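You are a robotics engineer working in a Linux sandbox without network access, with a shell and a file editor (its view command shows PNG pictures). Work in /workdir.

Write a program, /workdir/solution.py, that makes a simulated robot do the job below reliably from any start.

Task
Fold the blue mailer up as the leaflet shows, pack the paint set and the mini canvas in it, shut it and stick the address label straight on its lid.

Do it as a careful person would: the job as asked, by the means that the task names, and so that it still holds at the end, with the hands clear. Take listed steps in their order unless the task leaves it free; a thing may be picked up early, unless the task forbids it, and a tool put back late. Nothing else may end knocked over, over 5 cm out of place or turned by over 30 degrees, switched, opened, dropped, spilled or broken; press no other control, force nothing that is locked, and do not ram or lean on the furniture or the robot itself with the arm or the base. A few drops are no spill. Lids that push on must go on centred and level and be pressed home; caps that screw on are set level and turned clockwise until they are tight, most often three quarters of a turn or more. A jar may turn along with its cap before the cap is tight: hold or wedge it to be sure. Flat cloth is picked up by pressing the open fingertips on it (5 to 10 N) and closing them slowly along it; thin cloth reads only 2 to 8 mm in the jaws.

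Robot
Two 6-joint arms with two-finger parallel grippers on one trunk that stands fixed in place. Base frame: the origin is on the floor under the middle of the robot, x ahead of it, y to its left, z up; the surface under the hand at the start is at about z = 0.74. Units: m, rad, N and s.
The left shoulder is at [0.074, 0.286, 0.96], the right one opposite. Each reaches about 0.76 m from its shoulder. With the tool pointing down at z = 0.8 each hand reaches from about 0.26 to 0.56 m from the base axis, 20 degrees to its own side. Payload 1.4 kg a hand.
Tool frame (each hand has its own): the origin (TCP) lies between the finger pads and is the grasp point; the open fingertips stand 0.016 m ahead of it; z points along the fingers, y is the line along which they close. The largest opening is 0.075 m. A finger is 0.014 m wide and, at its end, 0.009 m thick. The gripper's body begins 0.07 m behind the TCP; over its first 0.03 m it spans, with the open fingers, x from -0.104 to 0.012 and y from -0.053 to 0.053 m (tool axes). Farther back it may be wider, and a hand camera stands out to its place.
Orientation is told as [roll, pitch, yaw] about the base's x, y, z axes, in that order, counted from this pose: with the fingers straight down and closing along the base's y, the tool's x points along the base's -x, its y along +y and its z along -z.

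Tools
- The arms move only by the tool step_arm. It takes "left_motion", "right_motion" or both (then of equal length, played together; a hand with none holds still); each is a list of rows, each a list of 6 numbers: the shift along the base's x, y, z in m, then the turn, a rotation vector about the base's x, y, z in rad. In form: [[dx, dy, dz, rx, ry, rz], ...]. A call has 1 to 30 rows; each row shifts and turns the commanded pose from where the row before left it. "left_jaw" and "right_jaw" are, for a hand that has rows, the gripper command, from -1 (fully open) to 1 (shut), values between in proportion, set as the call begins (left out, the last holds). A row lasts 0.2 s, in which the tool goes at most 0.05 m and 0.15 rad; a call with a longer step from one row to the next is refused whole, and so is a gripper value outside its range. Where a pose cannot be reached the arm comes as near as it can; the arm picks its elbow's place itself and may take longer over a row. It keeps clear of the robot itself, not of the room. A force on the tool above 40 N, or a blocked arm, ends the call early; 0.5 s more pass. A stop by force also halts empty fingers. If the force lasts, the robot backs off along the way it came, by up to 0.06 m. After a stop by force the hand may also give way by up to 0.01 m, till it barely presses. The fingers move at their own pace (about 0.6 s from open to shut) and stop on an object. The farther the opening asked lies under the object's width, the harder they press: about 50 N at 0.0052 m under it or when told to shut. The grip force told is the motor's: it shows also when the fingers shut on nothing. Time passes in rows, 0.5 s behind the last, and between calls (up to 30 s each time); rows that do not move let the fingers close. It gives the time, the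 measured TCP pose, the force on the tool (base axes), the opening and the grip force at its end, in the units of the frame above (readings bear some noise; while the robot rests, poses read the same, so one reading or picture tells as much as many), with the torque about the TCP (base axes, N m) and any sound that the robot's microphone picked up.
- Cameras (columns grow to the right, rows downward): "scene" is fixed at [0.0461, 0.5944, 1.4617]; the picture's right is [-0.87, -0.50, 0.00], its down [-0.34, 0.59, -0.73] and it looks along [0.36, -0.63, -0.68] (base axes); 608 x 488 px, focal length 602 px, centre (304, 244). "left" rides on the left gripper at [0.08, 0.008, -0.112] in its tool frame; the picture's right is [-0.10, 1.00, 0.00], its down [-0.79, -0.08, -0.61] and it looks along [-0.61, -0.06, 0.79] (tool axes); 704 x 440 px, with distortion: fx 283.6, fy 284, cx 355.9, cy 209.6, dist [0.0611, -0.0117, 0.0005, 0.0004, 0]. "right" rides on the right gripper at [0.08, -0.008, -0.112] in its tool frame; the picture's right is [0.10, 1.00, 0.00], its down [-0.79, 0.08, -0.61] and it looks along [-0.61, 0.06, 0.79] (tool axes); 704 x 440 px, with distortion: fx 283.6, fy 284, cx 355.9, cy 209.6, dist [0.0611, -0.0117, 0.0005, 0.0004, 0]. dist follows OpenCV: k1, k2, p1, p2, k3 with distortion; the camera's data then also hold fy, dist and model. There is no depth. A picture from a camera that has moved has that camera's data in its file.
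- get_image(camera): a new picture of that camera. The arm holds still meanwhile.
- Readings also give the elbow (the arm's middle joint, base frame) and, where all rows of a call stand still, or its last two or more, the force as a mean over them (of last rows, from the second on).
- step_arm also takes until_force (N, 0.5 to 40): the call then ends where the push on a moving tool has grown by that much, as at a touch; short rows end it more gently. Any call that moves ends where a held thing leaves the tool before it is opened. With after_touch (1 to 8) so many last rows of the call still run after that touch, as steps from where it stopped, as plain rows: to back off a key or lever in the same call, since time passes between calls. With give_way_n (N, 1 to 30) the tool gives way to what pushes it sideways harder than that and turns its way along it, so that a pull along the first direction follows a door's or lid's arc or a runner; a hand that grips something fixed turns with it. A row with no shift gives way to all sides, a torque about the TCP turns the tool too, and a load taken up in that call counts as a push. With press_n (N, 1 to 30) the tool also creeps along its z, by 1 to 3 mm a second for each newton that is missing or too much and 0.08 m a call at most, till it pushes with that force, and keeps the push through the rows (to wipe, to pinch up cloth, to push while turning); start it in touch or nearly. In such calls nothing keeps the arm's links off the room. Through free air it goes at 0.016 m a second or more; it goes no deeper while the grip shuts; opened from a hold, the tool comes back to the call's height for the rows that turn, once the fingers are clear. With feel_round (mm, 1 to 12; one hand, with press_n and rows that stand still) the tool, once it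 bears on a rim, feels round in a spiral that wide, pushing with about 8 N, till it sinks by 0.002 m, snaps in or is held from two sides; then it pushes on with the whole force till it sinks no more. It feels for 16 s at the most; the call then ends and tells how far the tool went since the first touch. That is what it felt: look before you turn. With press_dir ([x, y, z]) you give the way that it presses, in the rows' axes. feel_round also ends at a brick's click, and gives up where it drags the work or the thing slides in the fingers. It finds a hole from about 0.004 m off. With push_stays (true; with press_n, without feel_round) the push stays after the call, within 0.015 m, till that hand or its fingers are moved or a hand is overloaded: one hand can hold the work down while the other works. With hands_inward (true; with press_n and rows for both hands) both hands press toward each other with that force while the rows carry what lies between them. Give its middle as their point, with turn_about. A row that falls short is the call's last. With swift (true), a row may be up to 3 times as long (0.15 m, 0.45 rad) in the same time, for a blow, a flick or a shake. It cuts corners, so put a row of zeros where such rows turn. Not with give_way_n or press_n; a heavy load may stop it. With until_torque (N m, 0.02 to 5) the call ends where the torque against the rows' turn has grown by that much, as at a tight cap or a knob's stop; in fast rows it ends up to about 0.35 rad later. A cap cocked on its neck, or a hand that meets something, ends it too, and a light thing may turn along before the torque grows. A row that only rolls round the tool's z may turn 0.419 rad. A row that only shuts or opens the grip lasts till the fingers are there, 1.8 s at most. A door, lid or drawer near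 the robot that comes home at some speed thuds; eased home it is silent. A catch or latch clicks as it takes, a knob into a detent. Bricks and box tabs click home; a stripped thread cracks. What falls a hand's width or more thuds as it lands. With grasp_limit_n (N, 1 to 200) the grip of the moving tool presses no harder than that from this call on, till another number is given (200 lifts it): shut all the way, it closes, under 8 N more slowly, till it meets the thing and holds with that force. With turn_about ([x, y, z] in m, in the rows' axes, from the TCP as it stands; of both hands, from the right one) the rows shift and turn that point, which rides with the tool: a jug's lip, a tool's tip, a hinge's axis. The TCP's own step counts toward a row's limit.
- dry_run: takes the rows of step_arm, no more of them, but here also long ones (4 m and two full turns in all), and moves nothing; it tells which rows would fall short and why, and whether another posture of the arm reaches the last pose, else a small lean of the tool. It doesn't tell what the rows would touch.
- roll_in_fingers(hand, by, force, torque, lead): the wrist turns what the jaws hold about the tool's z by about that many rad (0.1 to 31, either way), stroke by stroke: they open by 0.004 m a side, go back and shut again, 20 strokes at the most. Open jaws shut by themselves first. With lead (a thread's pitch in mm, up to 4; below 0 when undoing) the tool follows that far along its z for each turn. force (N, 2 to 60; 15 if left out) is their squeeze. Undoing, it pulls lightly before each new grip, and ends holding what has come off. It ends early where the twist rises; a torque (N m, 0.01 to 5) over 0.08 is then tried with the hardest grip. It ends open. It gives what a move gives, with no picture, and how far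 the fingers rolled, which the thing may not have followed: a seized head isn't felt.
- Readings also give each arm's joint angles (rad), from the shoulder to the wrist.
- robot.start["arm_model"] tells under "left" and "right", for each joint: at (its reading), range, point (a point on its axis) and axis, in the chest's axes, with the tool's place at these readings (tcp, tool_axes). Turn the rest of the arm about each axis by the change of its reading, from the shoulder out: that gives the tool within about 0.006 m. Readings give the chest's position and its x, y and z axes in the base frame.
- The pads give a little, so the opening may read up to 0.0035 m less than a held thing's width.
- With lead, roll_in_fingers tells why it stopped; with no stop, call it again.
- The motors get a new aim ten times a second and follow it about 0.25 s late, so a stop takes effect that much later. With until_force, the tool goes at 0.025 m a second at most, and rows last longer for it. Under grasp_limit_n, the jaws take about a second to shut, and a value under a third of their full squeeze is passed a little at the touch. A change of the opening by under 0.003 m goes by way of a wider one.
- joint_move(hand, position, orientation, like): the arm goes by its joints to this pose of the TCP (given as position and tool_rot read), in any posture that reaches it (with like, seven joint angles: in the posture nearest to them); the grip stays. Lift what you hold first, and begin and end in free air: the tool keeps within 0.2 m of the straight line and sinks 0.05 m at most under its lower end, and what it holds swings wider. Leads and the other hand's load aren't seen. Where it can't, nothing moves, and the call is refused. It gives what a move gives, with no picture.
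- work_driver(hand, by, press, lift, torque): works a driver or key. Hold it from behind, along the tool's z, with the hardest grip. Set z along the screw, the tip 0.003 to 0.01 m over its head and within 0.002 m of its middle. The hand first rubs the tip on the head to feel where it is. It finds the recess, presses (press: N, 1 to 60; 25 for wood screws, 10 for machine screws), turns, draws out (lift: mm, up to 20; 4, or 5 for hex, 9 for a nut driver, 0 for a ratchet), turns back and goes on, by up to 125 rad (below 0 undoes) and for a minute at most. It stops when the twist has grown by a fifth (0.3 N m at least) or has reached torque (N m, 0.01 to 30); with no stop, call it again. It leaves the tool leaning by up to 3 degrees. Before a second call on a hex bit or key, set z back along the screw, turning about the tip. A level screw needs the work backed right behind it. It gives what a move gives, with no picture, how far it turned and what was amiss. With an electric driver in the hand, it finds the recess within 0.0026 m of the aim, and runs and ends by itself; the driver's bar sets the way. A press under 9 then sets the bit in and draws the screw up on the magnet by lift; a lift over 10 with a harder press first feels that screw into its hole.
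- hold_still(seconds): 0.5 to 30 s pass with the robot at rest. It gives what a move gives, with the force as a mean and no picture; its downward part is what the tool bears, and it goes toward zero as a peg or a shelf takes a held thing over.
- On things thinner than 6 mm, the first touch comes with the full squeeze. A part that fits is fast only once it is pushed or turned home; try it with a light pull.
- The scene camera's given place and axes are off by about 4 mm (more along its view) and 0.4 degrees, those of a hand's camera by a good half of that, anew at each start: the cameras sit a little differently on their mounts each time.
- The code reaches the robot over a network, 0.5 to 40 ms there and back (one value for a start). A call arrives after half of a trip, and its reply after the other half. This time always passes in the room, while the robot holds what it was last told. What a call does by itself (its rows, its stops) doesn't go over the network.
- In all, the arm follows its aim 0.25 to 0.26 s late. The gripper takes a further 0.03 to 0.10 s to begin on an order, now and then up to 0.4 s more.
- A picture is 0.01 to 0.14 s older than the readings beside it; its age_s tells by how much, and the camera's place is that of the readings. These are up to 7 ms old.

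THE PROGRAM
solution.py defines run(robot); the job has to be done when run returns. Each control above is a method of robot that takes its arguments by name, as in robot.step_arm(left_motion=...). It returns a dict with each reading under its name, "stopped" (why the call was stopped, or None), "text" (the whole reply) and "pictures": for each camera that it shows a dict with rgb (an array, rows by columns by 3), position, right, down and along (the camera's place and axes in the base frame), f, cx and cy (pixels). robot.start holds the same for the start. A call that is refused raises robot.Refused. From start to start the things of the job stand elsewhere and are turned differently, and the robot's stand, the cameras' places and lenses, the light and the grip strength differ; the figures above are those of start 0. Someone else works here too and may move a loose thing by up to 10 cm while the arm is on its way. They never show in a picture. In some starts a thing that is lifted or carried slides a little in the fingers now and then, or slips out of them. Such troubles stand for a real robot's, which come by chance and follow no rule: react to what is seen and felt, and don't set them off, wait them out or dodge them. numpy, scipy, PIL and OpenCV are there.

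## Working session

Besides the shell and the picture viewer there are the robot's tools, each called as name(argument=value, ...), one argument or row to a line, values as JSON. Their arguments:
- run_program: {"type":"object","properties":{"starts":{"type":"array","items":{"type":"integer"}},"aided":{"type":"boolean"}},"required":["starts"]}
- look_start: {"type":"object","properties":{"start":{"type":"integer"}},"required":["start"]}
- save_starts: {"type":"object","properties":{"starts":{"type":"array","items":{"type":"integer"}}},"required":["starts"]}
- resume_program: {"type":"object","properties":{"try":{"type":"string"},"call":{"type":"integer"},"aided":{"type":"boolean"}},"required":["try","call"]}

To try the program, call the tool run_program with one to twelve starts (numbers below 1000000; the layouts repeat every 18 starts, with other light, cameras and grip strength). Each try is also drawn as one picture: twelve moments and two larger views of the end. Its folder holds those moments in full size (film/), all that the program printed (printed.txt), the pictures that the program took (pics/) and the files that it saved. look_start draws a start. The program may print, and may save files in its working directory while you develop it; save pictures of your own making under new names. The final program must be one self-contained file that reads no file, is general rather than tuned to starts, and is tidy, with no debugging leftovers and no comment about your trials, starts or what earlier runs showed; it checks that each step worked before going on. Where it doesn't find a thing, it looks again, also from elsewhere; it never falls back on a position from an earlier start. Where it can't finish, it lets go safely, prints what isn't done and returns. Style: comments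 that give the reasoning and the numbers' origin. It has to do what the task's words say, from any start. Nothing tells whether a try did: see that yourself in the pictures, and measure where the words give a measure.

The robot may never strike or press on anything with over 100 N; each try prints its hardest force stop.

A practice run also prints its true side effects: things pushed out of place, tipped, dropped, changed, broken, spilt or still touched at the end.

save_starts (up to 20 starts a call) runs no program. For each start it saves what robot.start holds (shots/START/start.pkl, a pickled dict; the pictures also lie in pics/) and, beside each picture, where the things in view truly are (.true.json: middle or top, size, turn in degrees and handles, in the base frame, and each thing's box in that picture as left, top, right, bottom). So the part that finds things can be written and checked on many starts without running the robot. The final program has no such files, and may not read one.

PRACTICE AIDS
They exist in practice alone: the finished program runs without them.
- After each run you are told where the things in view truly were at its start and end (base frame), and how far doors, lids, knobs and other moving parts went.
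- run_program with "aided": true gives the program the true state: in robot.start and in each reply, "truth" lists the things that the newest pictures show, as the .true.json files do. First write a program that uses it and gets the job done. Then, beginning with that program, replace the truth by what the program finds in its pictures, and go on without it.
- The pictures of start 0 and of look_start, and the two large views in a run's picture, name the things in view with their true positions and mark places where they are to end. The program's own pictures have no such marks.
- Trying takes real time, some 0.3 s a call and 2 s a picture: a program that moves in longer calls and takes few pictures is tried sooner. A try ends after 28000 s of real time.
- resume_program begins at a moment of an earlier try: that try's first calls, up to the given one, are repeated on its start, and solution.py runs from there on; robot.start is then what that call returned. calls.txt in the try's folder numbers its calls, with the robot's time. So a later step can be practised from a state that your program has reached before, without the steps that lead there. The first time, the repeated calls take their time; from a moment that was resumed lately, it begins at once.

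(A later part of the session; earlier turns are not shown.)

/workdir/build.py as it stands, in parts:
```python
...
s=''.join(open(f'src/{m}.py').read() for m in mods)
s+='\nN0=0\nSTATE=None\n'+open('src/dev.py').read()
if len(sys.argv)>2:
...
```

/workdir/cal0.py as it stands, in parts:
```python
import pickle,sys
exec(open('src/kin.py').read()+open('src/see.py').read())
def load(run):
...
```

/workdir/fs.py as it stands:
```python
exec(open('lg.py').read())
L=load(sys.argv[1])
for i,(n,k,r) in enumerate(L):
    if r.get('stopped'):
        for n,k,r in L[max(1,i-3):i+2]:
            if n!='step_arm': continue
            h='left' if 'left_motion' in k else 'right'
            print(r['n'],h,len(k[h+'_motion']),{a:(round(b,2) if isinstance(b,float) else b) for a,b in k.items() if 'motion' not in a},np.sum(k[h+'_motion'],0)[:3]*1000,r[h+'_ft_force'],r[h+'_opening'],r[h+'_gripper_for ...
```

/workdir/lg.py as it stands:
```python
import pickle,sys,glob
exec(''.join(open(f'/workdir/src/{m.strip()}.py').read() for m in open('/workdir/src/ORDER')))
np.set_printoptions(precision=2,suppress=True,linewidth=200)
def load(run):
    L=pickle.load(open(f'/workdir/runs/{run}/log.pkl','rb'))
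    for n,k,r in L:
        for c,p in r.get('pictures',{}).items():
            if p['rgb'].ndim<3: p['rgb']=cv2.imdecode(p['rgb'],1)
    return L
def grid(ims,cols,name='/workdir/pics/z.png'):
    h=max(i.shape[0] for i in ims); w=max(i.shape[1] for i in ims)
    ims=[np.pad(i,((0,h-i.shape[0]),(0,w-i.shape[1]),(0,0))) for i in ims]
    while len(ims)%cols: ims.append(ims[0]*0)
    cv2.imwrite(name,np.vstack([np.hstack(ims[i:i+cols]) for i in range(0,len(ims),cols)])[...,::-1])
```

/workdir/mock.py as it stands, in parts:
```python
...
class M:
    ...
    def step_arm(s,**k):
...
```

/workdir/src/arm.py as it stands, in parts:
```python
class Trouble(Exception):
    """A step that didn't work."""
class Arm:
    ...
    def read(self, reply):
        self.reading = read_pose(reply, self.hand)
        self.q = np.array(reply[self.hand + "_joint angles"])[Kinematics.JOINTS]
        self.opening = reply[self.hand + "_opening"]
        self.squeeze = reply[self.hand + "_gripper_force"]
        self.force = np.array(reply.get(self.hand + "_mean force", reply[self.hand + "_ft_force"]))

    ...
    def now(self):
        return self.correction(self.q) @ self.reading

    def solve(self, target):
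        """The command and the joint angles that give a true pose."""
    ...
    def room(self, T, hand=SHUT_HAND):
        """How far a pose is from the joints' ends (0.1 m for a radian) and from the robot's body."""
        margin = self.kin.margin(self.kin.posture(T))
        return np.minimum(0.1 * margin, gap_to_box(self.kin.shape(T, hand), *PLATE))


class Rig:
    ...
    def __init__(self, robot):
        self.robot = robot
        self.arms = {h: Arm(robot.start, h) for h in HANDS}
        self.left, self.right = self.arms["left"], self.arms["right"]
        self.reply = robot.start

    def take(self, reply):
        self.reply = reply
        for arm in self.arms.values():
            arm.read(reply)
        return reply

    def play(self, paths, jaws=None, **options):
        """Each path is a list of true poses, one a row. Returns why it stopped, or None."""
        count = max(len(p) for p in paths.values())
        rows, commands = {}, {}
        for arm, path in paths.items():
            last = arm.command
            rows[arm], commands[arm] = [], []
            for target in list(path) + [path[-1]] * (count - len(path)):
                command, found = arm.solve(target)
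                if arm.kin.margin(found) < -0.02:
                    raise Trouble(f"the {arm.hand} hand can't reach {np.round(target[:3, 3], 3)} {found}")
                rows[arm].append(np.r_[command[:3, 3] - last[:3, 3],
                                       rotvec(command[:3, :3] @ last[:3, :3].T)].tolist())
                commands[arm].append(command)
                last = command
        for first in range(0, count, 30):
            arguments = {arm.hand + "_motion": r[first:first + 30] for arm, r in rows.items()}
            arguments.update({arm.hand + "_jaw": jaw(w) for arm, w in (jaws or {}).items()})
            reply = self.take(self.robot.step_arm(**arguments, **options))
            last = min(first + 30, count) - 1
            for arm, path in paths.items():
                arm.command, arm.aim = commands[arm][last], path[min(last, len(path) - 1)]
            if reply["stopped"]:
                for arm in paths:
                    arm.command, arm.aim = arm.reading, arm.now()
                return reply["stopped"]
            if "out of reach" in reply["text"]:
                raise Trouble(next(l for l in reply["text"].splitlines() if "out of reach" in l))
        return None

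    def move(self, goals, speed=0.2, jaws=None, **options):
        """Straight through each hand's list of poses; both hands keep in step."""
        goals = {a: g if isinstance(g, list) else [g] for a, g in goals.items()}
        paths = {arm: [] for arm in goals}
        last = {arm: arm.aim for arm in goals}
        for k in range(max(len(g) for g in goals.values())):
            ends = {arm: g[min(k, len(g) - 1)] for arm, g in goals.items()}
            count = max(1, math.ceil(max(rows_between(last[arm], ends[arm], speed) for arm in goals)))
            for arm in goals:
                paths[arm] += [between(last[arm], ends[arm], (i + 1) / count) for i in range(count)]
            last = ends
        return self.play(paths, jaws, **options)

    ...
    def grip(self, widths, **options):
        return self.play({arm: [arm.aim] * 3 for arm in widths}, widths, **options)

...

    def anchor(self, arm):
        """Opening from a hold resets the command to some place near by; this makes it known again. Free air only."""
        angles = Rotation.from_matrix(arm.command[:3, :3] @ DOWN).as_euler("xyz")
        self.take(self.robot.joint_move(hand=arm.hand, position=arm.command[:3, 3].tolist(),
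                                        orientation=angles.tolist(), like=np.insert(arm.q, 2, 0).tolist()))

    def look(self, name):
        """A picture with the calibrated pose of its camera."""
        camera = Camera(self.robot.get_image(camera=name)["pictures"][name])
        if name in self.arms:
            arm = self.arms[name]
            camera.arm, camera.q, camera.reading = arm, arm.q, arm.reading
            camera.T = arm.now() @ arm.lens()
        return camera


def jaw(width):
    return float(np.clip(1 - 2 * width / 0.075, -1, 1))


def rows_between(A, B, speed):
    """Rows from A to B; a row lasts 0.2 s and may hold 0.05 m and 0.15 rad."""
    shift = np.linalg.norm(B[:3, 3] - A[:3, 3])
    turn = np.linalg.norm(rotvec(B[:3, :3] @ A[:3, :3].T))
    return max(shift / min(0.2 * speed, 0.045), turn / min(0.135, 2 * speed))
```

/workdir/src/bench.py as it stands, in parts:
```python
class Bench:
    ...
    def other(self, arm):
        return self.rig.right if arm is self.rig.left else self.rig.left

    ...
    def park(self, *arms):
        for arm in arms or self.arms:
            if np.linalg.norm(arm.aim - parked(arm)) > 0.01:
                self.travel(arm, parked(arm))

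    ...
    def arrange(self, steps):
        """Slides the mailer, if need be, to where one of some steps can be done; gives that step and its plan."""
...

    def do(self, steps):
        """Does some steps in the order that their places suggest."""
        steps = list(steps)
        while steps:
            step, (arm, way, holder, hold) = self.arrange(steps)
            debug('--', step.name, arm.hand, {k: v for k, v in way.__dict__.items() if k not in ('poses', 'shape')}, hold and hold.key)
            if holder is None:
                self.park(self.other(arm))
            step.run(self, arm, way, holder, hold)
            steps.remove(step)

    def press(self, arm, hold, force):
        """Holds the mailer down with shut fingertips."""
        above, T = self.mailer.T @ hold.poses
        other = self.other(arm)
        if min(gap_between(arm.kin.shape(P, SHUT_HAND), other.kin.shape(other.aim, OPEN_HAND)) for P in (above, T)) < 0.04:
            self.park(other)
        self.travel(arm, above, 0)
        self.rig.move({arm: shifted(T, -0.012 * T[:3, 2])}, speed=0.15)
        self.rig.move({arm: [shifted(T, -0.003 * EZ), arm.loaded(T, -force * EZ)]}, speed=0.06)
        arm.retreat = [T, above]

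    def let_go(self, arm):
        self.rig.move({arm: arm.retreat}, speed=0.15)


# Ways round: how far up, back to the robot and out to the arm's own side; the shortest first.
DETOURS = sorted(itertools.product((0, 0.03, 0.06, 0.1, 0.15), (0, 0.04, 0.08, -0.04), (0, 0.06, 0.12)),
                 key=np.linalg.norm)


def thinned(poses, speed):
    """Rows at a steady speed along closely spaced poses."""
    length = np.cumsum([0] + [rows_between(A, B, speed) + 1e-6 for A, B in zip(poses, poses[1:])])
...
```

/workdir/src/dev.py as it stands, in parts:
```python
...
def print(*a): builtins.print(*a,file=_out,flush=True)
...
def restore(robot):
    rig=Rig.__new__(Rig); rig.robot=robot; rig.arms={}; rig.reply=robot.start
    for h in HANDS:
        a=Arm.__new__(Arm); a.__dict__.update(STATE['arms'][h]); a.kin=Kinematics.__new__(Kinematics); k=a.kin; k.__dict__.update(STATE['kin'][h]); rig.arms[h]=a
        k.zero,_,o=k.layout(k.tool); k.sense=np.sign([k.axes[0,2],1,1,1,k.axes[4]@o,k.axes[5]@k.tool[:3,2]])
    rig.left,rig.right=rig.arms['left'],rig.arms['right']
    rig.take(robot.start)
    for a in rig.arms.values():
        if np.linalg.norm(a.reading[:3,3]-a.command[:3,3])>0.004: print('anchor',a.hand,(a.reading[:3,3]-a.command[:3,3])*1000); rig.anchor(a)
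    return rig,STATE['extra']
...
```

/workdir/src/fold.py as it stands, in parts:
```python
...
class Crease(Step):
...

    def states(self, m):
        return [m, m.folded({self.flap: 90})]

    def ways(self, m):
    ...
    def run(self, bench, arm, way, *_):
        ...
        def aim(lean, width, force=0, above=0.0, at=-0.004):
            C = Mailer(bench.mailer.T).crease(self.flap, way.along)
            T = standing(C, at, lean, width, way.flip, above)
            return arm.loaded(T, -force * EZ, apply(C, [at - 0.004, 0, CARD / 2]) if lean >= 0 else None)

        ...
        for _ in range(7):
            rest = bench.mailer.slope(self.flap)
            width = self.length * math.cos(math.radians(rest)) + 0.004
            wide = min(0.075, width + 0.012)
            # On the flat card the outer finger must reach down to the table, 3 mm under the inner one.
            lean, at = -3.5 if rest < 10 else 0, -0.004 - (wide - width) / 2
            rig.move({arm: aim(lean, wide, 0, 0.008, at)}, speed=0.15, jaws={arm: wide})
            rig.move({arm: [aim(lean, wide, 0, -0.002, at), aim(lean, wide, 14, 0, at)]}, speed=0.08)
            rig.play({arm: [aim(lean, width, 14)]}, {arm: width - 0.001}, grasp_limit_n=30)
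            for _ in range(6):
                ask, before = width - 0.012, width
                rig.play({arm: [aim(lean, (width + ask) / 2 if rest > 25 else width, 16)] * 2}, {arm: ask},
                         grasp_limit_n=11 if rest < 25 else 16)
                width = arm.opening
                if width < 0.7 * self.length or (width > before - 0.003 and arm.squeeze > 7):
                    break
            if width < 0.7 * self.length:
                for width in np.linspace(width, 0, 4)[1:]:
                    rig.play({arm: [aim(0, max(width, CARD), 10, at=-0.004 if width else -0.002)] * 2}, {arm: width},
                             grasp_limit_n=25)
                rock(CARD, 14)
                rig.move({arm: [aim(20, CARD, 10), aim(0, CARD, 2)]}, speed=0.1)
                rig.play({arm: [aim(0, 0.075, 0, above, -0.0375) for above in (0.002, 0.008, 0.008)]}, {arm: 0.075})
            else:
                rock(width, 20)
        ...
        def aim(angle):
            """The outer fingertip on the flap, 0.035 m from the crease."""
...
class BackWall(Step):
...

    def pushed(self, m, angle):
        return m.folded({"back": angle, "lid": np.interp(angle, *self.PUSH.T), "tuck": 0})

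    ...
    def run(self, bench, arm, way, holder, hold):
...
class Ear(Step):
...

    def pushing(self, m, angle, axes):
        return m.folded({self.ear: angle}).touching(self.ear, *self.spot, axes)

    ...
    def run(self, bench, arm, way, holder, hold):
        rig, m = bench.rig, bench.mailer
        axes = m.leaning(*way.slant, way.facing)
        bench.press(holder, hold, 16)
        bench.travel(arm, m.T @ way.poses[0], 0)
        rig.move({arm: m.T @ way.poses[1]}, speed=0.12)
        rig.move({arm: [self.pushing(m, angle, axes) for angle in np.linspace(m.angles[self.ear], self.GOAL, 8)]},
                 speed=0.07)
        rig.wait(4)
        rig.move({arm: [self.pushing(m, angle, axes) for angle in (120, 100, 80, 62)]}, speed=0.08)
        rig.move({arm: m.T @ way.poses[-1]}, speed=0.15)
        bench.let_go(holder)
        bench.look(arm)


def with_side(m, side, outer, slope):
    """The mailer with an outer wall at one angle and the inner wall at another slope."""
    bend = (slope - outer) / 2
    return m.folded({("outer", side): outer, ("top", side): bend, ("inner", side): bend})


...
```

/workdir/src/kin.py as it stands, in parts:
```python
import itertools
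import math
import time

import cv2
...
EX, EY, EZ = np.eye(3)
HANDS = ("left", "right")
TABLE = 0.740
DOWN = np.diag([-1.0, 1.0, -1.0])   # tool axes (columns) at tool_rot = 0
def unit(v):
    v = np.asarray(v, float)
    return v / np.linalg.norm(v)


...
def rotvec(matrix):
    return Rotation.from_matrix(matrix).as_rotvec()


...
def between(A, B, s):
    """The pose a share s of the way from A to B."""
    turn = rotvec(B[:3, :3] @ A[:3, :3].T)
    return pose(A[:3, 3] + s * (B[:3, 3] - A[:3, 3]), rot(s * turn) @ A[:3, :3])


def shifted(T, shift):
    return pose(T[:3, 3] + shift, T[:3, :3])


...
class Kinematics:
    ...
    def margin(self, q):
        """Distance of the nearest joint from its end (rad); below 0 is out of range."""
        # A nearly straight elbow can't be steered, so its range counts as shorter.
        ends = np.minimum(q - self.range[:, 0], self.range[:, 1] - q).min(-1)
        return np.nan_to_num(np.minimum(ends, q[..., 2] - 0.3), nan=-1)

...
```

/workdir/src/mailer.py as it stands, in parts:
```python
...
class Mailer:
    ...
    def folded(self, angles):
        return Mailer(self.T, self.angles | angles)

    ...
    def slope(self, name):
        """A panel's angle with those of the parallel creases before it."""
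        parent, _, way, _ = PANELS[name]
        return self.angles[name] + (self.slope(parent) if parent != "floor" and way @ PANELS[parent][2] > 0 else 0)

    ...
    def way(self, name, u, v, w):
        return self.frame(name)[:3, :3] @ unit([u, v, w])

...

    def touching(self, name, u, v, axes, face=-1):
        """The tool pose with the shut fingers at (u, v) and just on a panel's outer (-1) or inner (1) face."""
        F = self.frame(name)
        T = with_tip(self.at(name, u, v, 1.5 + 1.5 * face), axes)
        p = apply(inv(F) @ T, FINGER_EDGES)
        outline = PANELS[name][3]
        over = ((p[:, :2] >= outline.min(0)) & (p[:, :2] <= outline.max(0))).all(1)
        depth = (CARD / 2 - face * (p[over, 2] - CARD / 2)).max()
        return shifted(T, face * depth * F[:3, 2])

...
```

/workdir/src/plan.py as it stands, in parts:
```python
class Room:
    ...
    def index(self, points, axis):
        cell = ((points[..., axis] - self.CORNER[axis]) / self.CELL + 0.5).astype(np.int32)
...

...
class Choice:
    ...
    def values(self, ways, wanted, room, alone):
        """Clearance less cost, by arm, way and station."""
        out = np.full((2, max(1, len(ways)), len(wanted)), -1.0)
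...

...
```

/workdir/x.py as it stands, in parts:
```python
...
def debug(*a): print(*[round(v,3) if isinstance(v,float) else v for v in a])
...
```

```bash
cd /workdir; ./o
```

```text
## runs/060_start10
 look [0.345, -0.136] -1.0 
-- crease the front flap right {'cost': 0.0, 'along': 30, 'flip': -1} None
 look fw=20 [0.344, -0.139] -1.0 
 look fw=31 [0.344, -0.139] -1.0 
 look fw=66 [0.343, -0.132] 0.0 
 look fw=77 [0.341, -0.128] -1.0 
-- crease the wing flap left {'cost': 0.0, 'along': 163.7, 'flip': 1} None
 look rlw=23 [0.344, -0.127] -1.0 
 look rlw=35 [0.344, -0.127] -1.0 
 look rlw=67 [0.341, -0.127] -1.0 
 look rlw=96 [0.342, -0.128] -1.0 
station [ 0.29 -0.14] -91 [16.64 25.5 25.5 23.81] 38.975
 look [0.286, -0.142] -90.0 
-- crease the inner flap right {'cost': 0.0, 'along': 22, 'flip': -1} None
 look riw=18 [0.286, -0.146] -90.0 
 look riw=32 [0.286, -0.147] -90.0 
 look [0.286, -0.147] -90.0 
-- crease the inner flap right {'cost': 0.0, 'along': 22, 'flip': 1} None
 look liw=20 [0.286, -0.145] -90.0 
 look liw=33 [0.286, -0.146] -90.0 
 look [0.286, -0.146] -90.0 
-- crease the wing flap right {'cost': 0.0, 'along': 163.7, 'flip': 1} None
 look llw=22 [0.286, -0.146] -90.0 
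 look llw=33 [0.285, -0.148] -91.0 
 look llw=66 [0.283, -0.154] -92.0 
 look llw=97 [0.284, -0.152] -92.0 
station [ 0.27 -0.15] -92 [28.] 26.0
 look [0.271, -0.152] -92.0 
-- crease the tuck flap right {'cost': 0.0, 'along': 25, 'flip': -1} None
 look tf=22 [0.274, -0.153] -92.0 
 look tf=35 [0.277, -0.153] -92.0 
 look tf=46 [0.279, -0.153] -92.0 
 look tf=67 [0.277, -0.153] -92.0 
 look [0.277, -0.153] -92.0 
== mark b 298
station [ 0.34 -0.2 ] -47 [22.46] 33.61
 look [0.331, -0.197] -48.0 
-- fold the back wall left {'cost': 0.002, 'u': -25, 'flip': -1, 'tilt': 20} (('floor', -45, -14), (-90.0, 15.0), 180)
 look bw=74 l=-44 tf=18 [0.334, -0.195] -48.0 
== mark c 324
-- turn a front ear in right {'cost': 0, 'slant': (0, 0), 'facing': 210} ((('outer', -1), -118, 0), (130, 14), 135)
 look rfe=8 [0.347, -0.168] -36.0 
-- turn a back ear in right {'cost': (0.004), 'slant': (270, 12), 'facing': 180} ((('outer', -1), -118, 0), (130, 26), 135)
 look [0.344, -0.174] -39.0 4 
station [ 0.41 -0.14] -76 [26.33 27.36] 32.293
 look bw=27 fw=74 [0.401, -0.144] -76.0 3 
station [ 0.36 -0.13] 149 [28. 23.3] 120.904
 look fw=72 [0.357, -0.13] 149.0 9 
-- turn a front ear in right {'cost': (0.000), 'slant': (330, 12), 'facing': 330} ((('outer', 1), 118, 0), (0, 0), 315)
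 look fw=77 rlw=101 [0.34, -0.156] 133.0 
-- turn a back ear in right {'cost': (0.004), 'slant': (90, 35), 'facing': 0} ((('outer', 1), 118, 0), (0, 0), 0)
 look bw=32 l=-32 [0.349, -0.109] 146.0 12 
== mark d 386
station [ 0.37 -0.08] 86 [21.] 34.975
 look fw=67 [0.37, -0.077] 87.0 12 
-- raise a side wall left {'cost': 0.002} ((('outer', -1), -118, 0), (0, 0), 45)
 look [0.37, -0.077] 87.0 12 
== mark e 406
station [ 0.33 -0.07] -70 [21.58] 114.16
 look bw=37 fw=60 llw=95 [0.339, -0.055] 89.0 1 
Traceback (most recent call last):
 File "solution.py", line 1649, in run
 try: main(rec)
 File "solution.py", line 1723, in main
 roll(b,1,0) or roll(b,1,1); keep(b,'f')
 File "solution.py", line 1695, in roll
 step,(arm,way,holder,hold)=b.arrange([self]); m=b.mailer; print('variant',variant,arm.hand,way.v,way.flip)
 File "solution.py", line 1163, in arrange
 raise Trouble("there is no room to " + steps[0].name)
<run_path>.Trouble: there is no room to roll a side wall over
```

```bash
cd /workdir; python3 fs.py 060_start10; cat > tr.py <<'E'
exec(open('lg.py').read())
L=load(sys.argv[1]); a,b=int(sys.argv[2]),int(sys.argv[3])
for n,k,r in L[1:]:
    if a<=r['n']<=b:
        if n=='step_arm':
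            h='left' if 'left_motion' in k else 'right'
            print(r['n'],h[0],len(k[h+'_motion']),{a:(round(b,2) if isinstance(b,float) else b) for a,b in k.items() if 'motion' not in a},np.array(r[h+'_position'])*1000,np.round(r[h+'_ft_force']),round(r[h+'_opening']*1000,1),(r['stopped'] or '')[:60])
        else: print(r['n'],n,k)
E
python3 tr.py 060_start10 324 340
```

```text
219 right 1 {'right_jaw': -0.68} [ -0.08 -11.81  -0.14] [5.6, 2.5, -0.5] 0.0637 0.0 [0.4501, -0.0521, 0.7663] 
220 right 2 {} [ -1.64   2.09 -24.55] [3.7, 2.3, 19.9] 0.0632 0.1 [0.45, -0.0521, 0.7567] 
221 right 1 {'right_jaw': -0.34, 'grasp_limit_n': 30} [ 0.04 -1.38 -0.17] [-3.9, -3.7, 1.8] 0.0498 0.0 [0.4493, -0.0536, 0.7595] stopped in row 1 (right hand): the force on the tool passed its limit 
222 right 2 {'right_jaw': -0.04, 'grasp_limit_n': 11} [ -0.39   3.17 -19.49] [1.9, 1.5, 24.9] 0.047 13.6 [0.4466, -0.053, 0.7552] 
327 left 3 {} [ -4.14 -22.14 -84.61] [-2.2, 5.4, 0.2] 0.0001 39.9 [0.2473, -0.111, 0.7812] 
328 left 5 {} [ -8.04  18.55 -32.  ] [-0.6, 0.6, 23.1] 0.0001 40.8 [0.2453, -0.1096, 0.7629] 
329 right 5 {'right_jaw': 1.0} [  74.01   82.41 -150.99] [0.3, -1.1, 2.2] 0.0 29.1 [0.3202, -0.3384, 0.8322] 
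330 right 4 {} [ -0.71   0.2  -79.9 ] [-2.4, 0.4, 2.0] 0.0 0.0 [0.3186, -0.337, 0.756] stopped in row 4 (right hand): the force on the tool passed its limit 
331 right 14 {} [40.93 71.9  15.36] [3.4, -2.2, -1.3] 0.0 0.0 [0.3658, -0.2706, 0.7689] 
377 left 3 {} [ -1.16  -1.02 -87.73] [0.5, 0.3, 1.2] 0.0001 40.4 [0.257, -0.0962, 0.7931] 
378 left 4 {} [ -0.12   9.47 -29.01] [-3.3, 3.6, 2.0] 0.0001 40.7 [0.2569, -0.0859, 0.7639] 
379 right 8 {'right_jaw': 1.0} [  72.41  104.09 -194.65] [-0.7, -0.7, 2.0] 0.0 44.6 [0.3212, -0.3159, 0.7883] 
380 right 4 {} [ 33.39  30.35 -66.43] [2.2, -2.1, -0.3] 0.0 0.0 [0.3369, -0.297, 0.7537] stopped in row 4 (right hand): the force on the tool passed its limit 
381 right 14 {} [13.76 55.12 22.84] [-1.9, -3.9, 4.1] 0.0 0.0 [0.3374, -0.2972, 0.7538] stopped in row 3 (right hand): the force on the tool passed its limit 
378 left 4 {} [ -0.12   9.47 -29.01] [-3.3, 3.6, 2.0] 0.0001 40.7 [0.2569, -0.0859, 0.7639] 
379 right 8 {'right_jaw': 1.0} [  72.41  104.09 -194.65] [-0.7, -0.7, 2.0] 0.0 44.6 [0.3212, -0.3159, 0.7883] 
380 right 4 {} [ 33.39  30.35 -66.43] [2.2, -2.1, -0.3] 0.0 0.0 [0.3369, -0.297, 0.7537] stopped in row 4 (right hand): the force on the tool passed its limit 
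381 right 14 {} [13.76 55.12 22.84] [-1.9, -3.9, 4.1] 0.0 0.0 [0.3374, -0.2972, 0.7538] stopped in row 3 (right hand): the force on the tool passed its limit 
324 get_image {'camera': 'left'}
325 r 7 {} [ 247.3 -420.4  981.8] [-3.  2. -2.] 0.0 
326 l 10 {'left_jaw': 1.0} [251.6 -88.1 866.5] [0. 0. 2.] 0.1 
327 l 3 {} [ 247.3 -111.   781.2] [-2.  5.  0.] 0.1 
328 l 5 {} [ 245.3 -109.6  762.9] [-1.  1. 23.] 0.1 
329 r 5 {'right_jaw': 1.0} [ 320.2 -338.4  832.2] [ 0. -1.  2.] 0.0 
330 r 4 {} [ 318.6 -337.   756. ] [-2.  0.  2.] 0.0 stopped in row 4 (right hand): the force on the tool passed 
331 r 14 {} [ 365.8 -270.6  768.9] [ 3. -2. -1.] 0.0 
332 hold_still {'seconds': 4}
333 r 5 {} [ 384.3 -307.9  768.2] [-5.  0.  3.] 0.0 
334 r 3 {} [ 385.8 -306.5  847. ] [ 1. -0. -2.] 0.0 
335 l 6 {} [ 258.6 -105.4  876.6] [-1.  0. -2.] 0.1 
336 get_image {'camera': 'right'}
337 l 3 {'left_jaw': 1.0} [247.4 -74.1 872.8] [ 3. -5. -1.] 0.1 
338 l 3 {} [ 247.7 -111.6  796.4] [-2.  5.  2.] 0.1 
339 l 6 {} [241.5 -97.5 767.1] [ 1. -3. 11.] 0.1 
340 r 4 {'right_jaw': 1.0} [ 471.9 -178.9  830.6] [-7. -0.  1.] 0.0 
```

View /workdir/runs/060_start10/film.png

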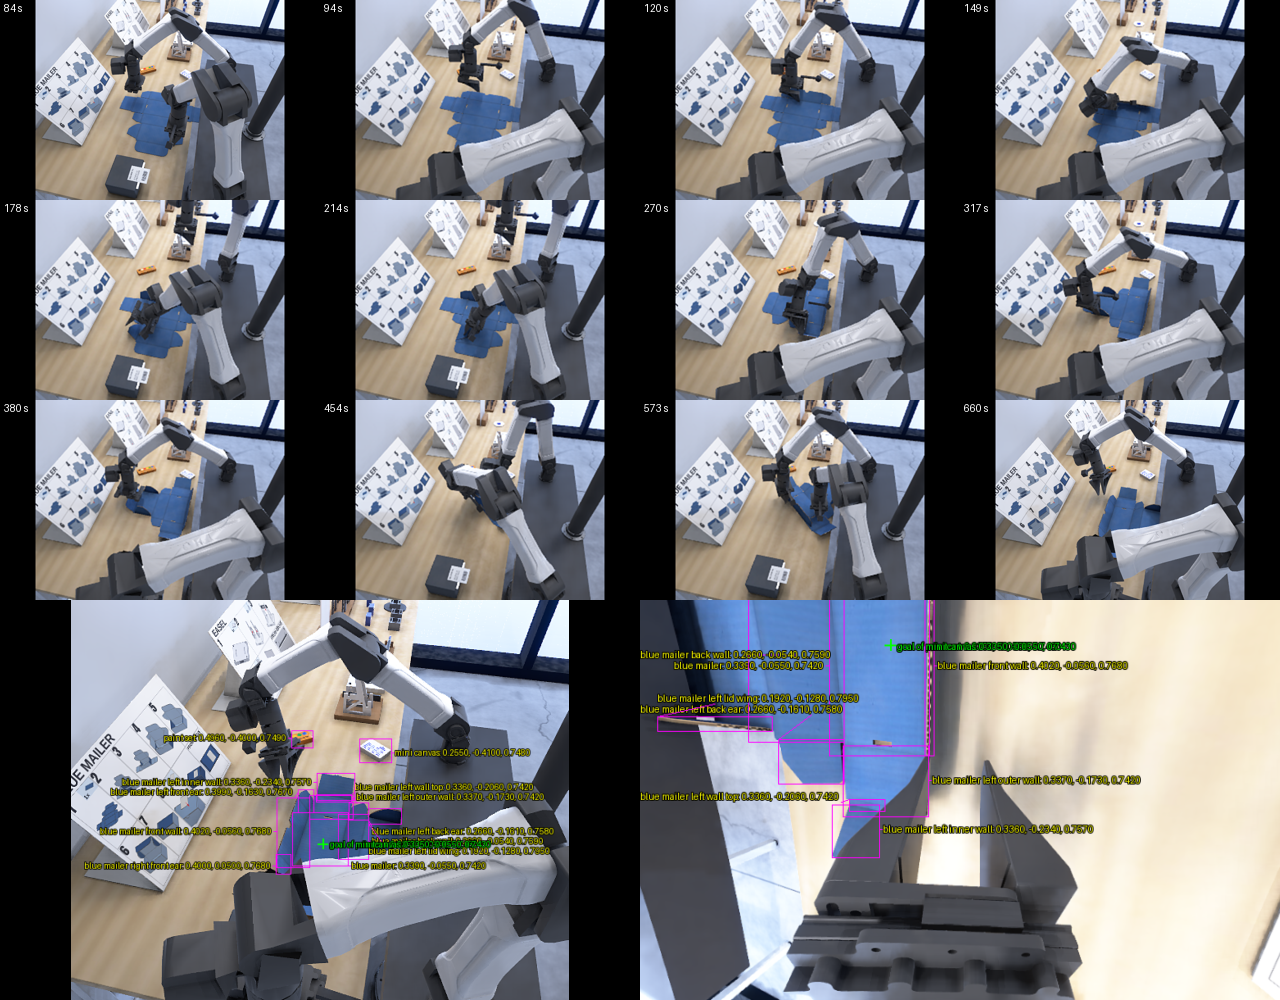

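```bash
cd /workdir; cat > dr.py <<'E'
exec(open('lg.py').read())
L=load(sys.argv[1]); st=pickle.load(open('runs/036_start10/marks.pkl','rb'))['a']
cmd={h:st['arms'][h]['command'][:3,3].copy() for h in HANDS}; o={h:[] for h in HANDS}
for n,k,r in L[1:]:
    if n=='joint_move': cmd[k['hand']]=np.array(k['position'])
    if n!='step_arm': continue
    for h in HANDS:
        if h+'_motion' in k:
            cmd[h]=cmd[h]+np.sum(k[h+'_motion'],0)[:3]
            if r['stopped']: cmd[h]=np.array(r[h+'_position']); o[h].append(f"STOP{r['n']}")
            elif r[h+'_position'][2]>0.82 and r[h+'_opening']>0.01 or r[h+'_position'][2]>0.9: o[h].append(f"{r['n']}:"+','.join(f'{x:.0f}' for x in (r[h+'_position']-cmd[h])*1000))
for h in HANDS: print(h,' '.join(o[h]))
E
python3 dr.py 058_start10; python3 dr.py 060_start10 | cut -c1-700
```

```text
left 71:-1,-0,-2 125:0,1,2 169:-0,1,-4 172:0,0,0 361:-1,1,-0 443:1,-2,-1 455:0,0,0 459:-1,-0,2 STOP477 492:-1,0,-3
right 72:1,-0,-0 121:1,-0,-1 124:1,0,1 173:0,-2,3 213:-1,-1,-3 216:-3,-0,-3 221:-0,-1,-2 224:-1,1,1 244:1,-1,-1 247:-0,-1,4 267:-1,0,-1 270:-0,0,0 275:-2,-0,-3 278:-0,-1,0 324:-1,0,-2 327:-0,-1,-0 334:4,-14,-1 337:3,-10,-1 356:1,-1,-0 357:0,-2,-0 362:-2,-1,1 367:-0,1,-0 429:-1,0,1 438:-0,-1,0 439:-1,-1,-0 444:-2,-1,1 449:-1,0,-2
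left 71:-0,-1,-1 118:-2,1,-0 161:0,0,-3 163:-0,0,0 312:4,6,0 313:3,4,1 321:0,-0,0 322:-0,1,0 348:2,-17,12 387:4,-16,19 398:5,-16,17 403:3,-17,17 404:3,-17,15 407:5,-15,18
right 72:-0,-0,-0 115:0,1,-1 117:2,-1,-2 164:-1,-1,1 169:1,-1,-1 171:2,0,3 188:-1,0,-1 190:2,-1,2 207:1,-1,-2 209:0,-0,3 STOP221 252:-1,1,-4 254:-1,1,-1 259:-1,2,-5 261:-0,2,-2 297:-1,-1,-5 299:1,-0,-2 304:-2,1,-4 325:0,0,-0 STOP330 349:2,-1,-1 354:1,1,-2 356:-1,-1,0 361:1,-0,1 363:1,-0,2 375:-0,-5,1 STOP380 STOP381 388:0,2,0 393:0,-1,-3 408:-1,-1,1 412:-1,-1,-0
```

```bash
cd /workdir; python3 - <<'E'
p='src/arm.py'; s=open(p).read()
old=s[s.index("    def play(self"):s.index("    def move(self")]
new='''    def play(self, paths, jaws=None, **options):
        """Each path is a list of true poses, one a row. Returns whether the rows ended at a touch that was asked for."""
        count = max(len(p) for p in paths.values())
        paths = {arm: list(path) + [path[-1]] * (count - len(path)) for arm, path in paths.items()}
        commands = {arm: [] for arm in paths}
        for arm, path in paths.items():
            for target in path:
                command, found = arm.solve(target)
                if arm.kin.margin(found) < -0.02:
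                    raise Trouble(f"the {arm.hand} hand can't reach {np.round(target[:3, 3], 3)}")
                commands[arm].append(command)
        first = 0
        while first < count:
            last = min(first + 24, count)
            ahead = {arm: commands[arm][first:last] for arm in paths}
            # After a stop the first step may be a long one.
            lead = math.ceil(max(rows_between(arm.command, ahead[arm][0], 1) for arm in paths) / 1.05)
            arguments = {arm.hand + "_jaw": jaw(w) for arm, w in (jaws or {}).items()}
            for arm in paths:
                poses = [between(arm.command, ahead[arm][0], k / lead) for k in range(lead)] or [arm.command]
                poses += ahead[arm]
                arguments[arm.hand + "_motion"] = [
                    np.r_[B[:3, 3] - A[:3, 3], rotvec(B[:3, :3] @ A[:3, :3].T)].tolist() for A, B in zip(poses, poses[1:])]
            try:
                reply = self.take(self.robot.step_arm(**arguments, **options))
            except self.robot.Refused as refusal:
                raise Trouble(str(refusal)) from None
            for arm in paths:
                arm.command, arm.aim = commands[arm][last - 1], paths[arm][last - 1]
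            stop = reply["stopped"]
            if stop:
                # A stop drops the commands of both hands to somewhere near their poses.
                for arm in self.arms.values():
                    self.anchor(arm)
                if "left the tool" in stop:
                    last = first + max(0, int(re.search(r"row (\\d+)", stop)[1]) - max(lead, 1))
                elif "until_force" in options:
                    return True
                else:
                    raise Trouble(stop)
            elif "out of reach" in reply["text"]:
                for arm in paths:
                    self.anchor(arm)
                raise Trouble(next(line for line in reply["text"].splitlines() if "out of reach" in line))
            first = last
        return False

'''
s=s.replace(old,new)
old=s[s.index("    def anchor(self"):s.index("    def look(self")]
new='''    def anchor(self, arm):
        """Makes the command known again by sending the arm to where it is."""
        arm.command, arm.aim = arm.reading, arm.now()
        angles = Rotation.from_matrix(arm.command[:3, :3] @ DOWN).as_euler("xyz")
        with contextlib.suppress(self.robot.Refused):
            self.take(self.robot.joint_move(hand=arm.hand, position=arm.command[:3, 3].tolist(),
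                                            orientation=angles.tolist(), like=np.insert(arm.q, 2, 0).tolist()))

'''
s=s.replace(old,new)
s=s.replace("""        self.reply = reply
        for arm""","""        self.reply = reply
        self.clicks += "click" in reply["text"]
        for arm""").replace("self.reply = robot.start\n","self.reply, self.clicks = robot.start, 0\n")
open(p,'w').write(s)
p='src/kin.py'; s=open(p).read(); s=s.replace("import itertools\nimport math\nimport time\n","import contextlib\nimport itertools\nimport math\nimport re\nimport time\n"); open(p,'w').write(s)
p='src/dev.py'; s=open(p).read(); s=s.replace("rig.reply=robot.start","rig.reply=robot.start; rig.clicks=0"); open(p,'w').write(s)

p='src/mailer.py'; s=open(p).read()
s=s.replace("def touching(self, name, u, v, axes, face=-1):","def touching(self, name, u, v, axes, face=-1, level=False):")
s=s.replace("""        return shifted(T, face * depth * F[:3, 2])""","""        away = F[:3, 2] * [1, 1, not level]
        return shifted(T, face * depth * away / (away @ away))""")
open(p,'w').write(s)

p='src/bench.py'; s=open(p).read()
old=s[s.index("    def do(self"):s.index("    def press(self")]
new='''    def do(self, steps):
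        """Does some steps in the order that their places suggest, each until the mailer shows that it has worked."""
        tries = dict.fromkeys(steps, 0)
        while steps := [step for step in steps if not step.done(self.mailer, tries[step])]:
            step = max(steps, key=tries.get)
            if tries[step] >= 4:
                raise Trouble("it didn't work to " + step.name)
            step, (arm, way, holder, hold) = self.arrange(steps)
            debug('--', step.name, arm.hand, {k: v for k, v in way.__dict__.items() if k not in ('poses', 'shape')}, hold and hold.key)
            tries[step] += 1
            try:
                if holder is None:
                    self.park(self.other(arm))
                step.run(self, arm, way, holder, hold)
            except Trouble as trouble:
                debug('!!', trouble)
                self.withdraw(arm, self.other(arm))
                self.look(arm)

    def withdraw(self, *arms):
        """Lets go and draws the hands back out the way their fingers point, as far as they can."""
        for arm in arms:
            if arm.aim[2, 3] < TABLE + 0.2:
                with contextlib.suppress(Trouble):
                    self.rig.move({arm: arm.now()}, speed=0.1)
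                    if 0.001 < arm.opening < 0.03:
                        self.rig.grip({arm: 0.03})
                options = [shifted(arm.aim, length * unit(up * EZ - arm.aim[:3, 2]))
                           for length in (0.08, 0.05, 0.02) for up in (0, 1, 10)]
                with contextlib.suppress(Trouble, StopIteration):
                    self.rig.move({arm: next(T for T in options if arm.room(T) > 0.002)}, speed=0.1)

'''
s=s.replace(old,new); open(p,'w').write(s)

p='src/fold.py'; s=open(p).read()
s=s.replace("""            rig.play({arm: [aim(lean, width, 14)]}, {arm: width - 0.001}, grasp_limit_n=30)
            for _ in range(6):
                ask, before = width - 0.012, width
""","""            for _ in range(8):
                ask, before = min(width, arm.opening) - 0.012, arm.opening
""")
s=s.replace("""                width = arm.opening
                if width < 0.7 * self.length or (width > before - 0.003 and arm.squeeze > 7):
                    break
""","""                width = min(width + 0.004, arm.opening)
                if width < 0.7 * self.length or (arm.opening > before - 0.003 and arm.squeeze > 7):
                    break
""")
s=s.replace("""    def states(self, m):
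        return [m, m.folded({self.flap: 90})]
""","""    def done(self, m, tries):
        return m.slope(self.flap) > (0.565 * (min(self.goal, 140) - 13) if self.goal and tries < 2 else self.enough)

    def states(self, m):
        return [m, m.folded({self.flap: 90})]
""")
s=s.replace("""    def pushed(self, m, angle):""","""    def done(self, m, tries):
        return m.angles["back"] > 62

    def pushed(self, m, angle):""")
s=s.replace("""    def pushing(self, m, angle, axes):
        return m.folded({self.ear: angle}).touching(self.ear, *self.spot, axes)""","""    def done(self, m, tries):
        return m.angles[self.ear] > 60

    def pushing(self, m, angle, axes):
        return m.folded({self.ear: angle}).touching(self.ear, *self.spot, axes, level=True)""")
s=s.replace("""        rig.move({arm: m.T @ way.poses[1]}, speed=0.12)
        rig.move({arm: [self.pushing""","""        rig.move({arm: m.T @ way.poses[1]}, speed=0.08)
        rig.move({arm: [self.pushing""")
s=s.replace("""    def states(self, m):
        return [m, with_side(m, self.side, *self.LIFT[-1])]""","""    def done(self, m, tries):
        return m.angles["outer", self.side] > 25

    def states(self, m):
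        return [m, with_side(m, self.side, *self.LIFT[-1])]""")
s=s.replace("""    def states(self, m):
        return [m, with_side(m, self.side, 90, 180)]""","""    def done(self, m, tries):
        return m.slope(("inner", self.side)) > 245

    def states(self, m):
        return [m, with_side(m, self.side, 90, 180)]""")
s=s.replace("""    bend = (slope - outer) / 2
    return m.folded({("outer", side): outer, ("top", side): bend, ("inner", side): bend})""","""    # The narrow strip on top hardly bends until the inner wall bears on the ears.
    top = np.interp(slope - outer, [0, 135, 180], [0, 12, 65])
    return m.folded({("outer", side): outer, ("top", side): top, ("inner", side): slope - outer - top})""")
open(p,'w').write(s)
E
./b e39 036_start10 a
```

```text
resume 036_start10 69
```

resume_program(
  try="036_start10",
  call=69,
  aided=true,
)

```text
start 10: the program ran to its end; ended at 483 s after 244 calls; force stops 0; side effects: none; picture: runs/061_start10/film.png
truly, at the start (base frame, m): blue mailer middle [0.41, -0.138, 0.742], turned -11.0 degrees; paint set middle [0.496, -0.4, 0.749], turned 36.0 degrees; blue mailer inside top [0.411, -0.134, 0.743], turned -11.0 degrees; mini canvas middle [0.255, -0.41, 0.748], turned 147.0 degrees; address label middle [0.353, 0.245, 0.815], turned -90.0 degrees; blue mailer left back ear middle [0.32, -0.042, 0.742], turned to -0.0 degrees (shut 90.0, open 0.0); blue mailer left front ear middle [0.291, -0.193, 0.742], turned to -0.0 degrees (shut 90.0, open 0.0); blue mailer left lid wing middle [0.343, 0.033, 0.742], turned to -0.0 degrees (shut 90.0, open 0.0); blue mailer left wall top middle [0.262, -0.109, 0.742], turned to -0.0 degrees (shut 90.0, open 0.0); blue mailer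 left inner wall middle [0.23, -0.103, 0.742], turned to -0.0 degrees (shut 90.0, open 0.0); blue mailer left outer wall middle [0.294, -0.116, 0.742], turned to -0.0 degrees (shut 90.0, open 0.0); blue mailer front wall middle [0.395, -0.215, 0.742], turned to -0.0 degrees (shut 90.0, open 0.0); blue mailer back wall middle [0.425, -0.061, 0.742], turned to -0.0 degrees (shut 90.0, open 0.0); blue mailer lid middle [0.44, 0.014, 0.742], turned to -0.0 degrees (shut 90.0, open 0.0); blue mailer tuck flap middle [0.454, 0.086, 0.742], turned to 0.0 degrees (shut 90.0, open 0.0); blue mailer right front ear middle [0.499, -0.234, 0.742], turned to -0.0 degrees (shut 90.0, open 0.0)
truly, at the end (base frame, m): blue mailer middle [0.316, -0.089, 0.742], turned -159.0 degrees; paint set middle [0.496, -0.4, 0.749], turned 36.0 degrees; blue mailer inside top [0.317, -0.093, 0.743], turned -159.0 degrees; mini canvas middle [0.255, -0.41, 0.748], turned 147.0 degrees; address label middle [0.353, 0.245, 0.815], turned -90.0 degrees; blue mailer tuck flap middle [0.377, -0.247, 0.858], turned to 23.1 degrees (shut 90.0, open 0.0); blue mailer right lid wing middle [0.282, -0.21, 0.837], turned to 95.1 degrees (shut 90.0, open 0.0); blue mailer lid middle [0.355, -0.191, 0.818], turned to -47.2 degrees (shut 90.0, open 0.0); blue mailer left lid wing middle [0.422, -0.156, 0.837], turned to 95.3 degrees (shut 90.0, open 0.0); blue mailer back wall middle [0.337, -0.143, 0.77], turned to 72.5 degrees (shut 90.0, open 0.0); blue mailer right back ear middle [0.237, -0.181, 0.768], turned to -1.2 degrees (shut 90.0, open 0.0); blue mailer left back ear middle [0.436, -0.105, 0.768], turned to -1.2 degrees (shut 90.0, open 0.0); blue mailer right outer wall middle [0.206, -0.132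, 0.741], turned to -0.0 degrees (shut 90.0, open 0.0); blue mailer right wall top middle [0.175, -0.144, 0.742], turned to 0.7 degrees (shut 90.0, open 0.0); blue mailer right inner wall middle [0.149, -0.153, 0.757], turned to 31.3 degrees (shut 90.0, open 0.0); blue mailer front wall middle [0.296, -0.038, 0.77], turned to 77.3 degrees (shut 90.0, open 0.0)
truly, parts that move: blue mailer left back ear turns from 90 (shut) to 0 (open) degrees: -0 at the start, -3.3 to 0.7 on the way, -1.2 at the end; blue mailer left front ear turns from 90 (shut) to 0 (open) degrees: -0 at the start, -2.3 to -0 on the way, -1 at the end; blue mailer left lid wing turns from 90 (shut) to 0 (open) degrees: -0 at the start, -0 to 160.3 on the way, 95.3 at the end; blue mailer left wall top turns from 90 (shut) to 0 (open) degrees: -0 at the start, -0.1 to 4.3 on the way, 0.8 at the end; blue mailer left inner wall turns from 90 (shut) to 0 (open) degrees: -0 at the start, -0.2 to 72.7 on the way, 32.3 at the end; blue mailer left outer wall turns from 90 (shut) to 0 (open) degrees: -0 at the start, -0.2 to 0.4 on the way, 0 at the end; blue mailer front wall turns from 90 (shut) to 0 (open) degrees: -0 at the start, -0 to 135.6 on the way, 77.3 at the end; blue mailer back wall turns from 90 (shut) to 0 (open) degrees: -0 at the start, -0.3 to 136.2 on the way, 72.5 at the end
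EXC
```

```bash
cd /workdir; ./o
```

```text
## runs/061_start10
 look [0.345, -0.136] -1.0 
-- crease the front flap right {'cost': 0.0, 'along': 30, 'flip': -1} None
 look fw=20 [0.344, -0.14] -1.0 
 look fw=32 [0.344, -0.141] -1.0 
 look fw=66 [0.343, -0.139] -1.0 
 look fw=80 [0.342, -0.139] -1.0 
-- crease the wing flap left {'cost': 0.0, 'along': 163.7, 'flip': 1} None
 look rlw=24 [0.344, -0.139] -1.0 
 look rlw=38 [0.345, -0.138] -2.0 
 look rlw=67 [0.341, -0.138] -2.0 
 look rlw=96 [0.343, -0.138] -2.0 
-- crease the tuck flap right {'cost': 0.0, 'along': -25, 'flip': 1} None
 look tf=22 [0.342, -0.136] -2.0 
 look tf=36 [0.344, -0.131] -2.0 
 look tf=66 [0.344, -0.134] -2.0 
 look [0.344, -0.134] -2.0 
station [ 0.35 -0.12] -62 [ 26.64 25.06 -1000. ] 33.414
 look [0.348, -0.117] -61.0 
-- crease the inner flap right {'cost': 0.0, 'along': 22, 'flip': -1} None
 look riw=20 [0.35, -0.121] -61.0 
 look riw=32 [0.35, -0.122] -61.0 
 look [0.35, -0.122] -61.0 
-- crease the inner flap right {'cost': 0.0, 'along': 22, 'flip': 1} None
 look liw=20 [0.349, -0.12] -61.0 
 look liw=33 [0.349, -0.12] -61.0 
 look [0.349, -0.12] -61.0 
station [ 0.34 -0.1 ] -151 [25.12] 39.439
 look [0.339, -0.104] -150.0 
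-- crease the wing flap right {'cost': 0.0, 'along': 163.7, 'flip': -1} None
 look llw=22 [0.332, -0.106] -151.0 
 look llw=37 [0.337, -0.105] -151.0 
 look llw=67 [0.331, -0.108] -151.0 
 look llw=95 [0.328, -0.108] -151.0 
== mark b 286
-- fold the back wall right {'cost': 0.002, 'u': 25, 'flip': 1, 'tilt': -20} (('floor', 0, -14), (-143.130, 25.0), 180)
!! the right hand can't reach [ 0.37 -0.3 0.9 ]
 look bw=75 fw=77 l=-46 tf=19 [0.328, -0.107] -151.0 
== mark c 310
station [ 0.36 -0.12] -113 [22.09 28. 28. 28. ] 31.146
Traceback (most recent call last):
 File "solution.py", line 1708, in run
 try: main(rec)
 File "solution.py", line 1780, in main
 b.do([Ear(w,s) for w in ('front','back') for s in (1,-1)]); keep(b,'d')
 File "solution.py", line 1202, in do
 step, (arm, way, holder, hold) = self.arrange(steps)
 File "solution.py", line 1191, in arrange
 self.slide(arm, way, stations)
 File "solution.py", line 1148, in slide
 self.travel(arm, start @ above, 0.03)
 File "solution.py", line 1136, in travel
 self.rig.play({arm: thinned(best[1], 0.25)}, None if width is None else {arm: width})
 File "solution.py", line 460, in play
 raise Trouble(next(line for line in reply["text"].splitlines() if "out of reach" in line))
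<run_path>.Trouble: right hand out of reach, approached as far as the arm can: row 2 (row 2: joint 4 at its end (1 is at the shoulder); short by 0.011 m and 0.052 rad)
```

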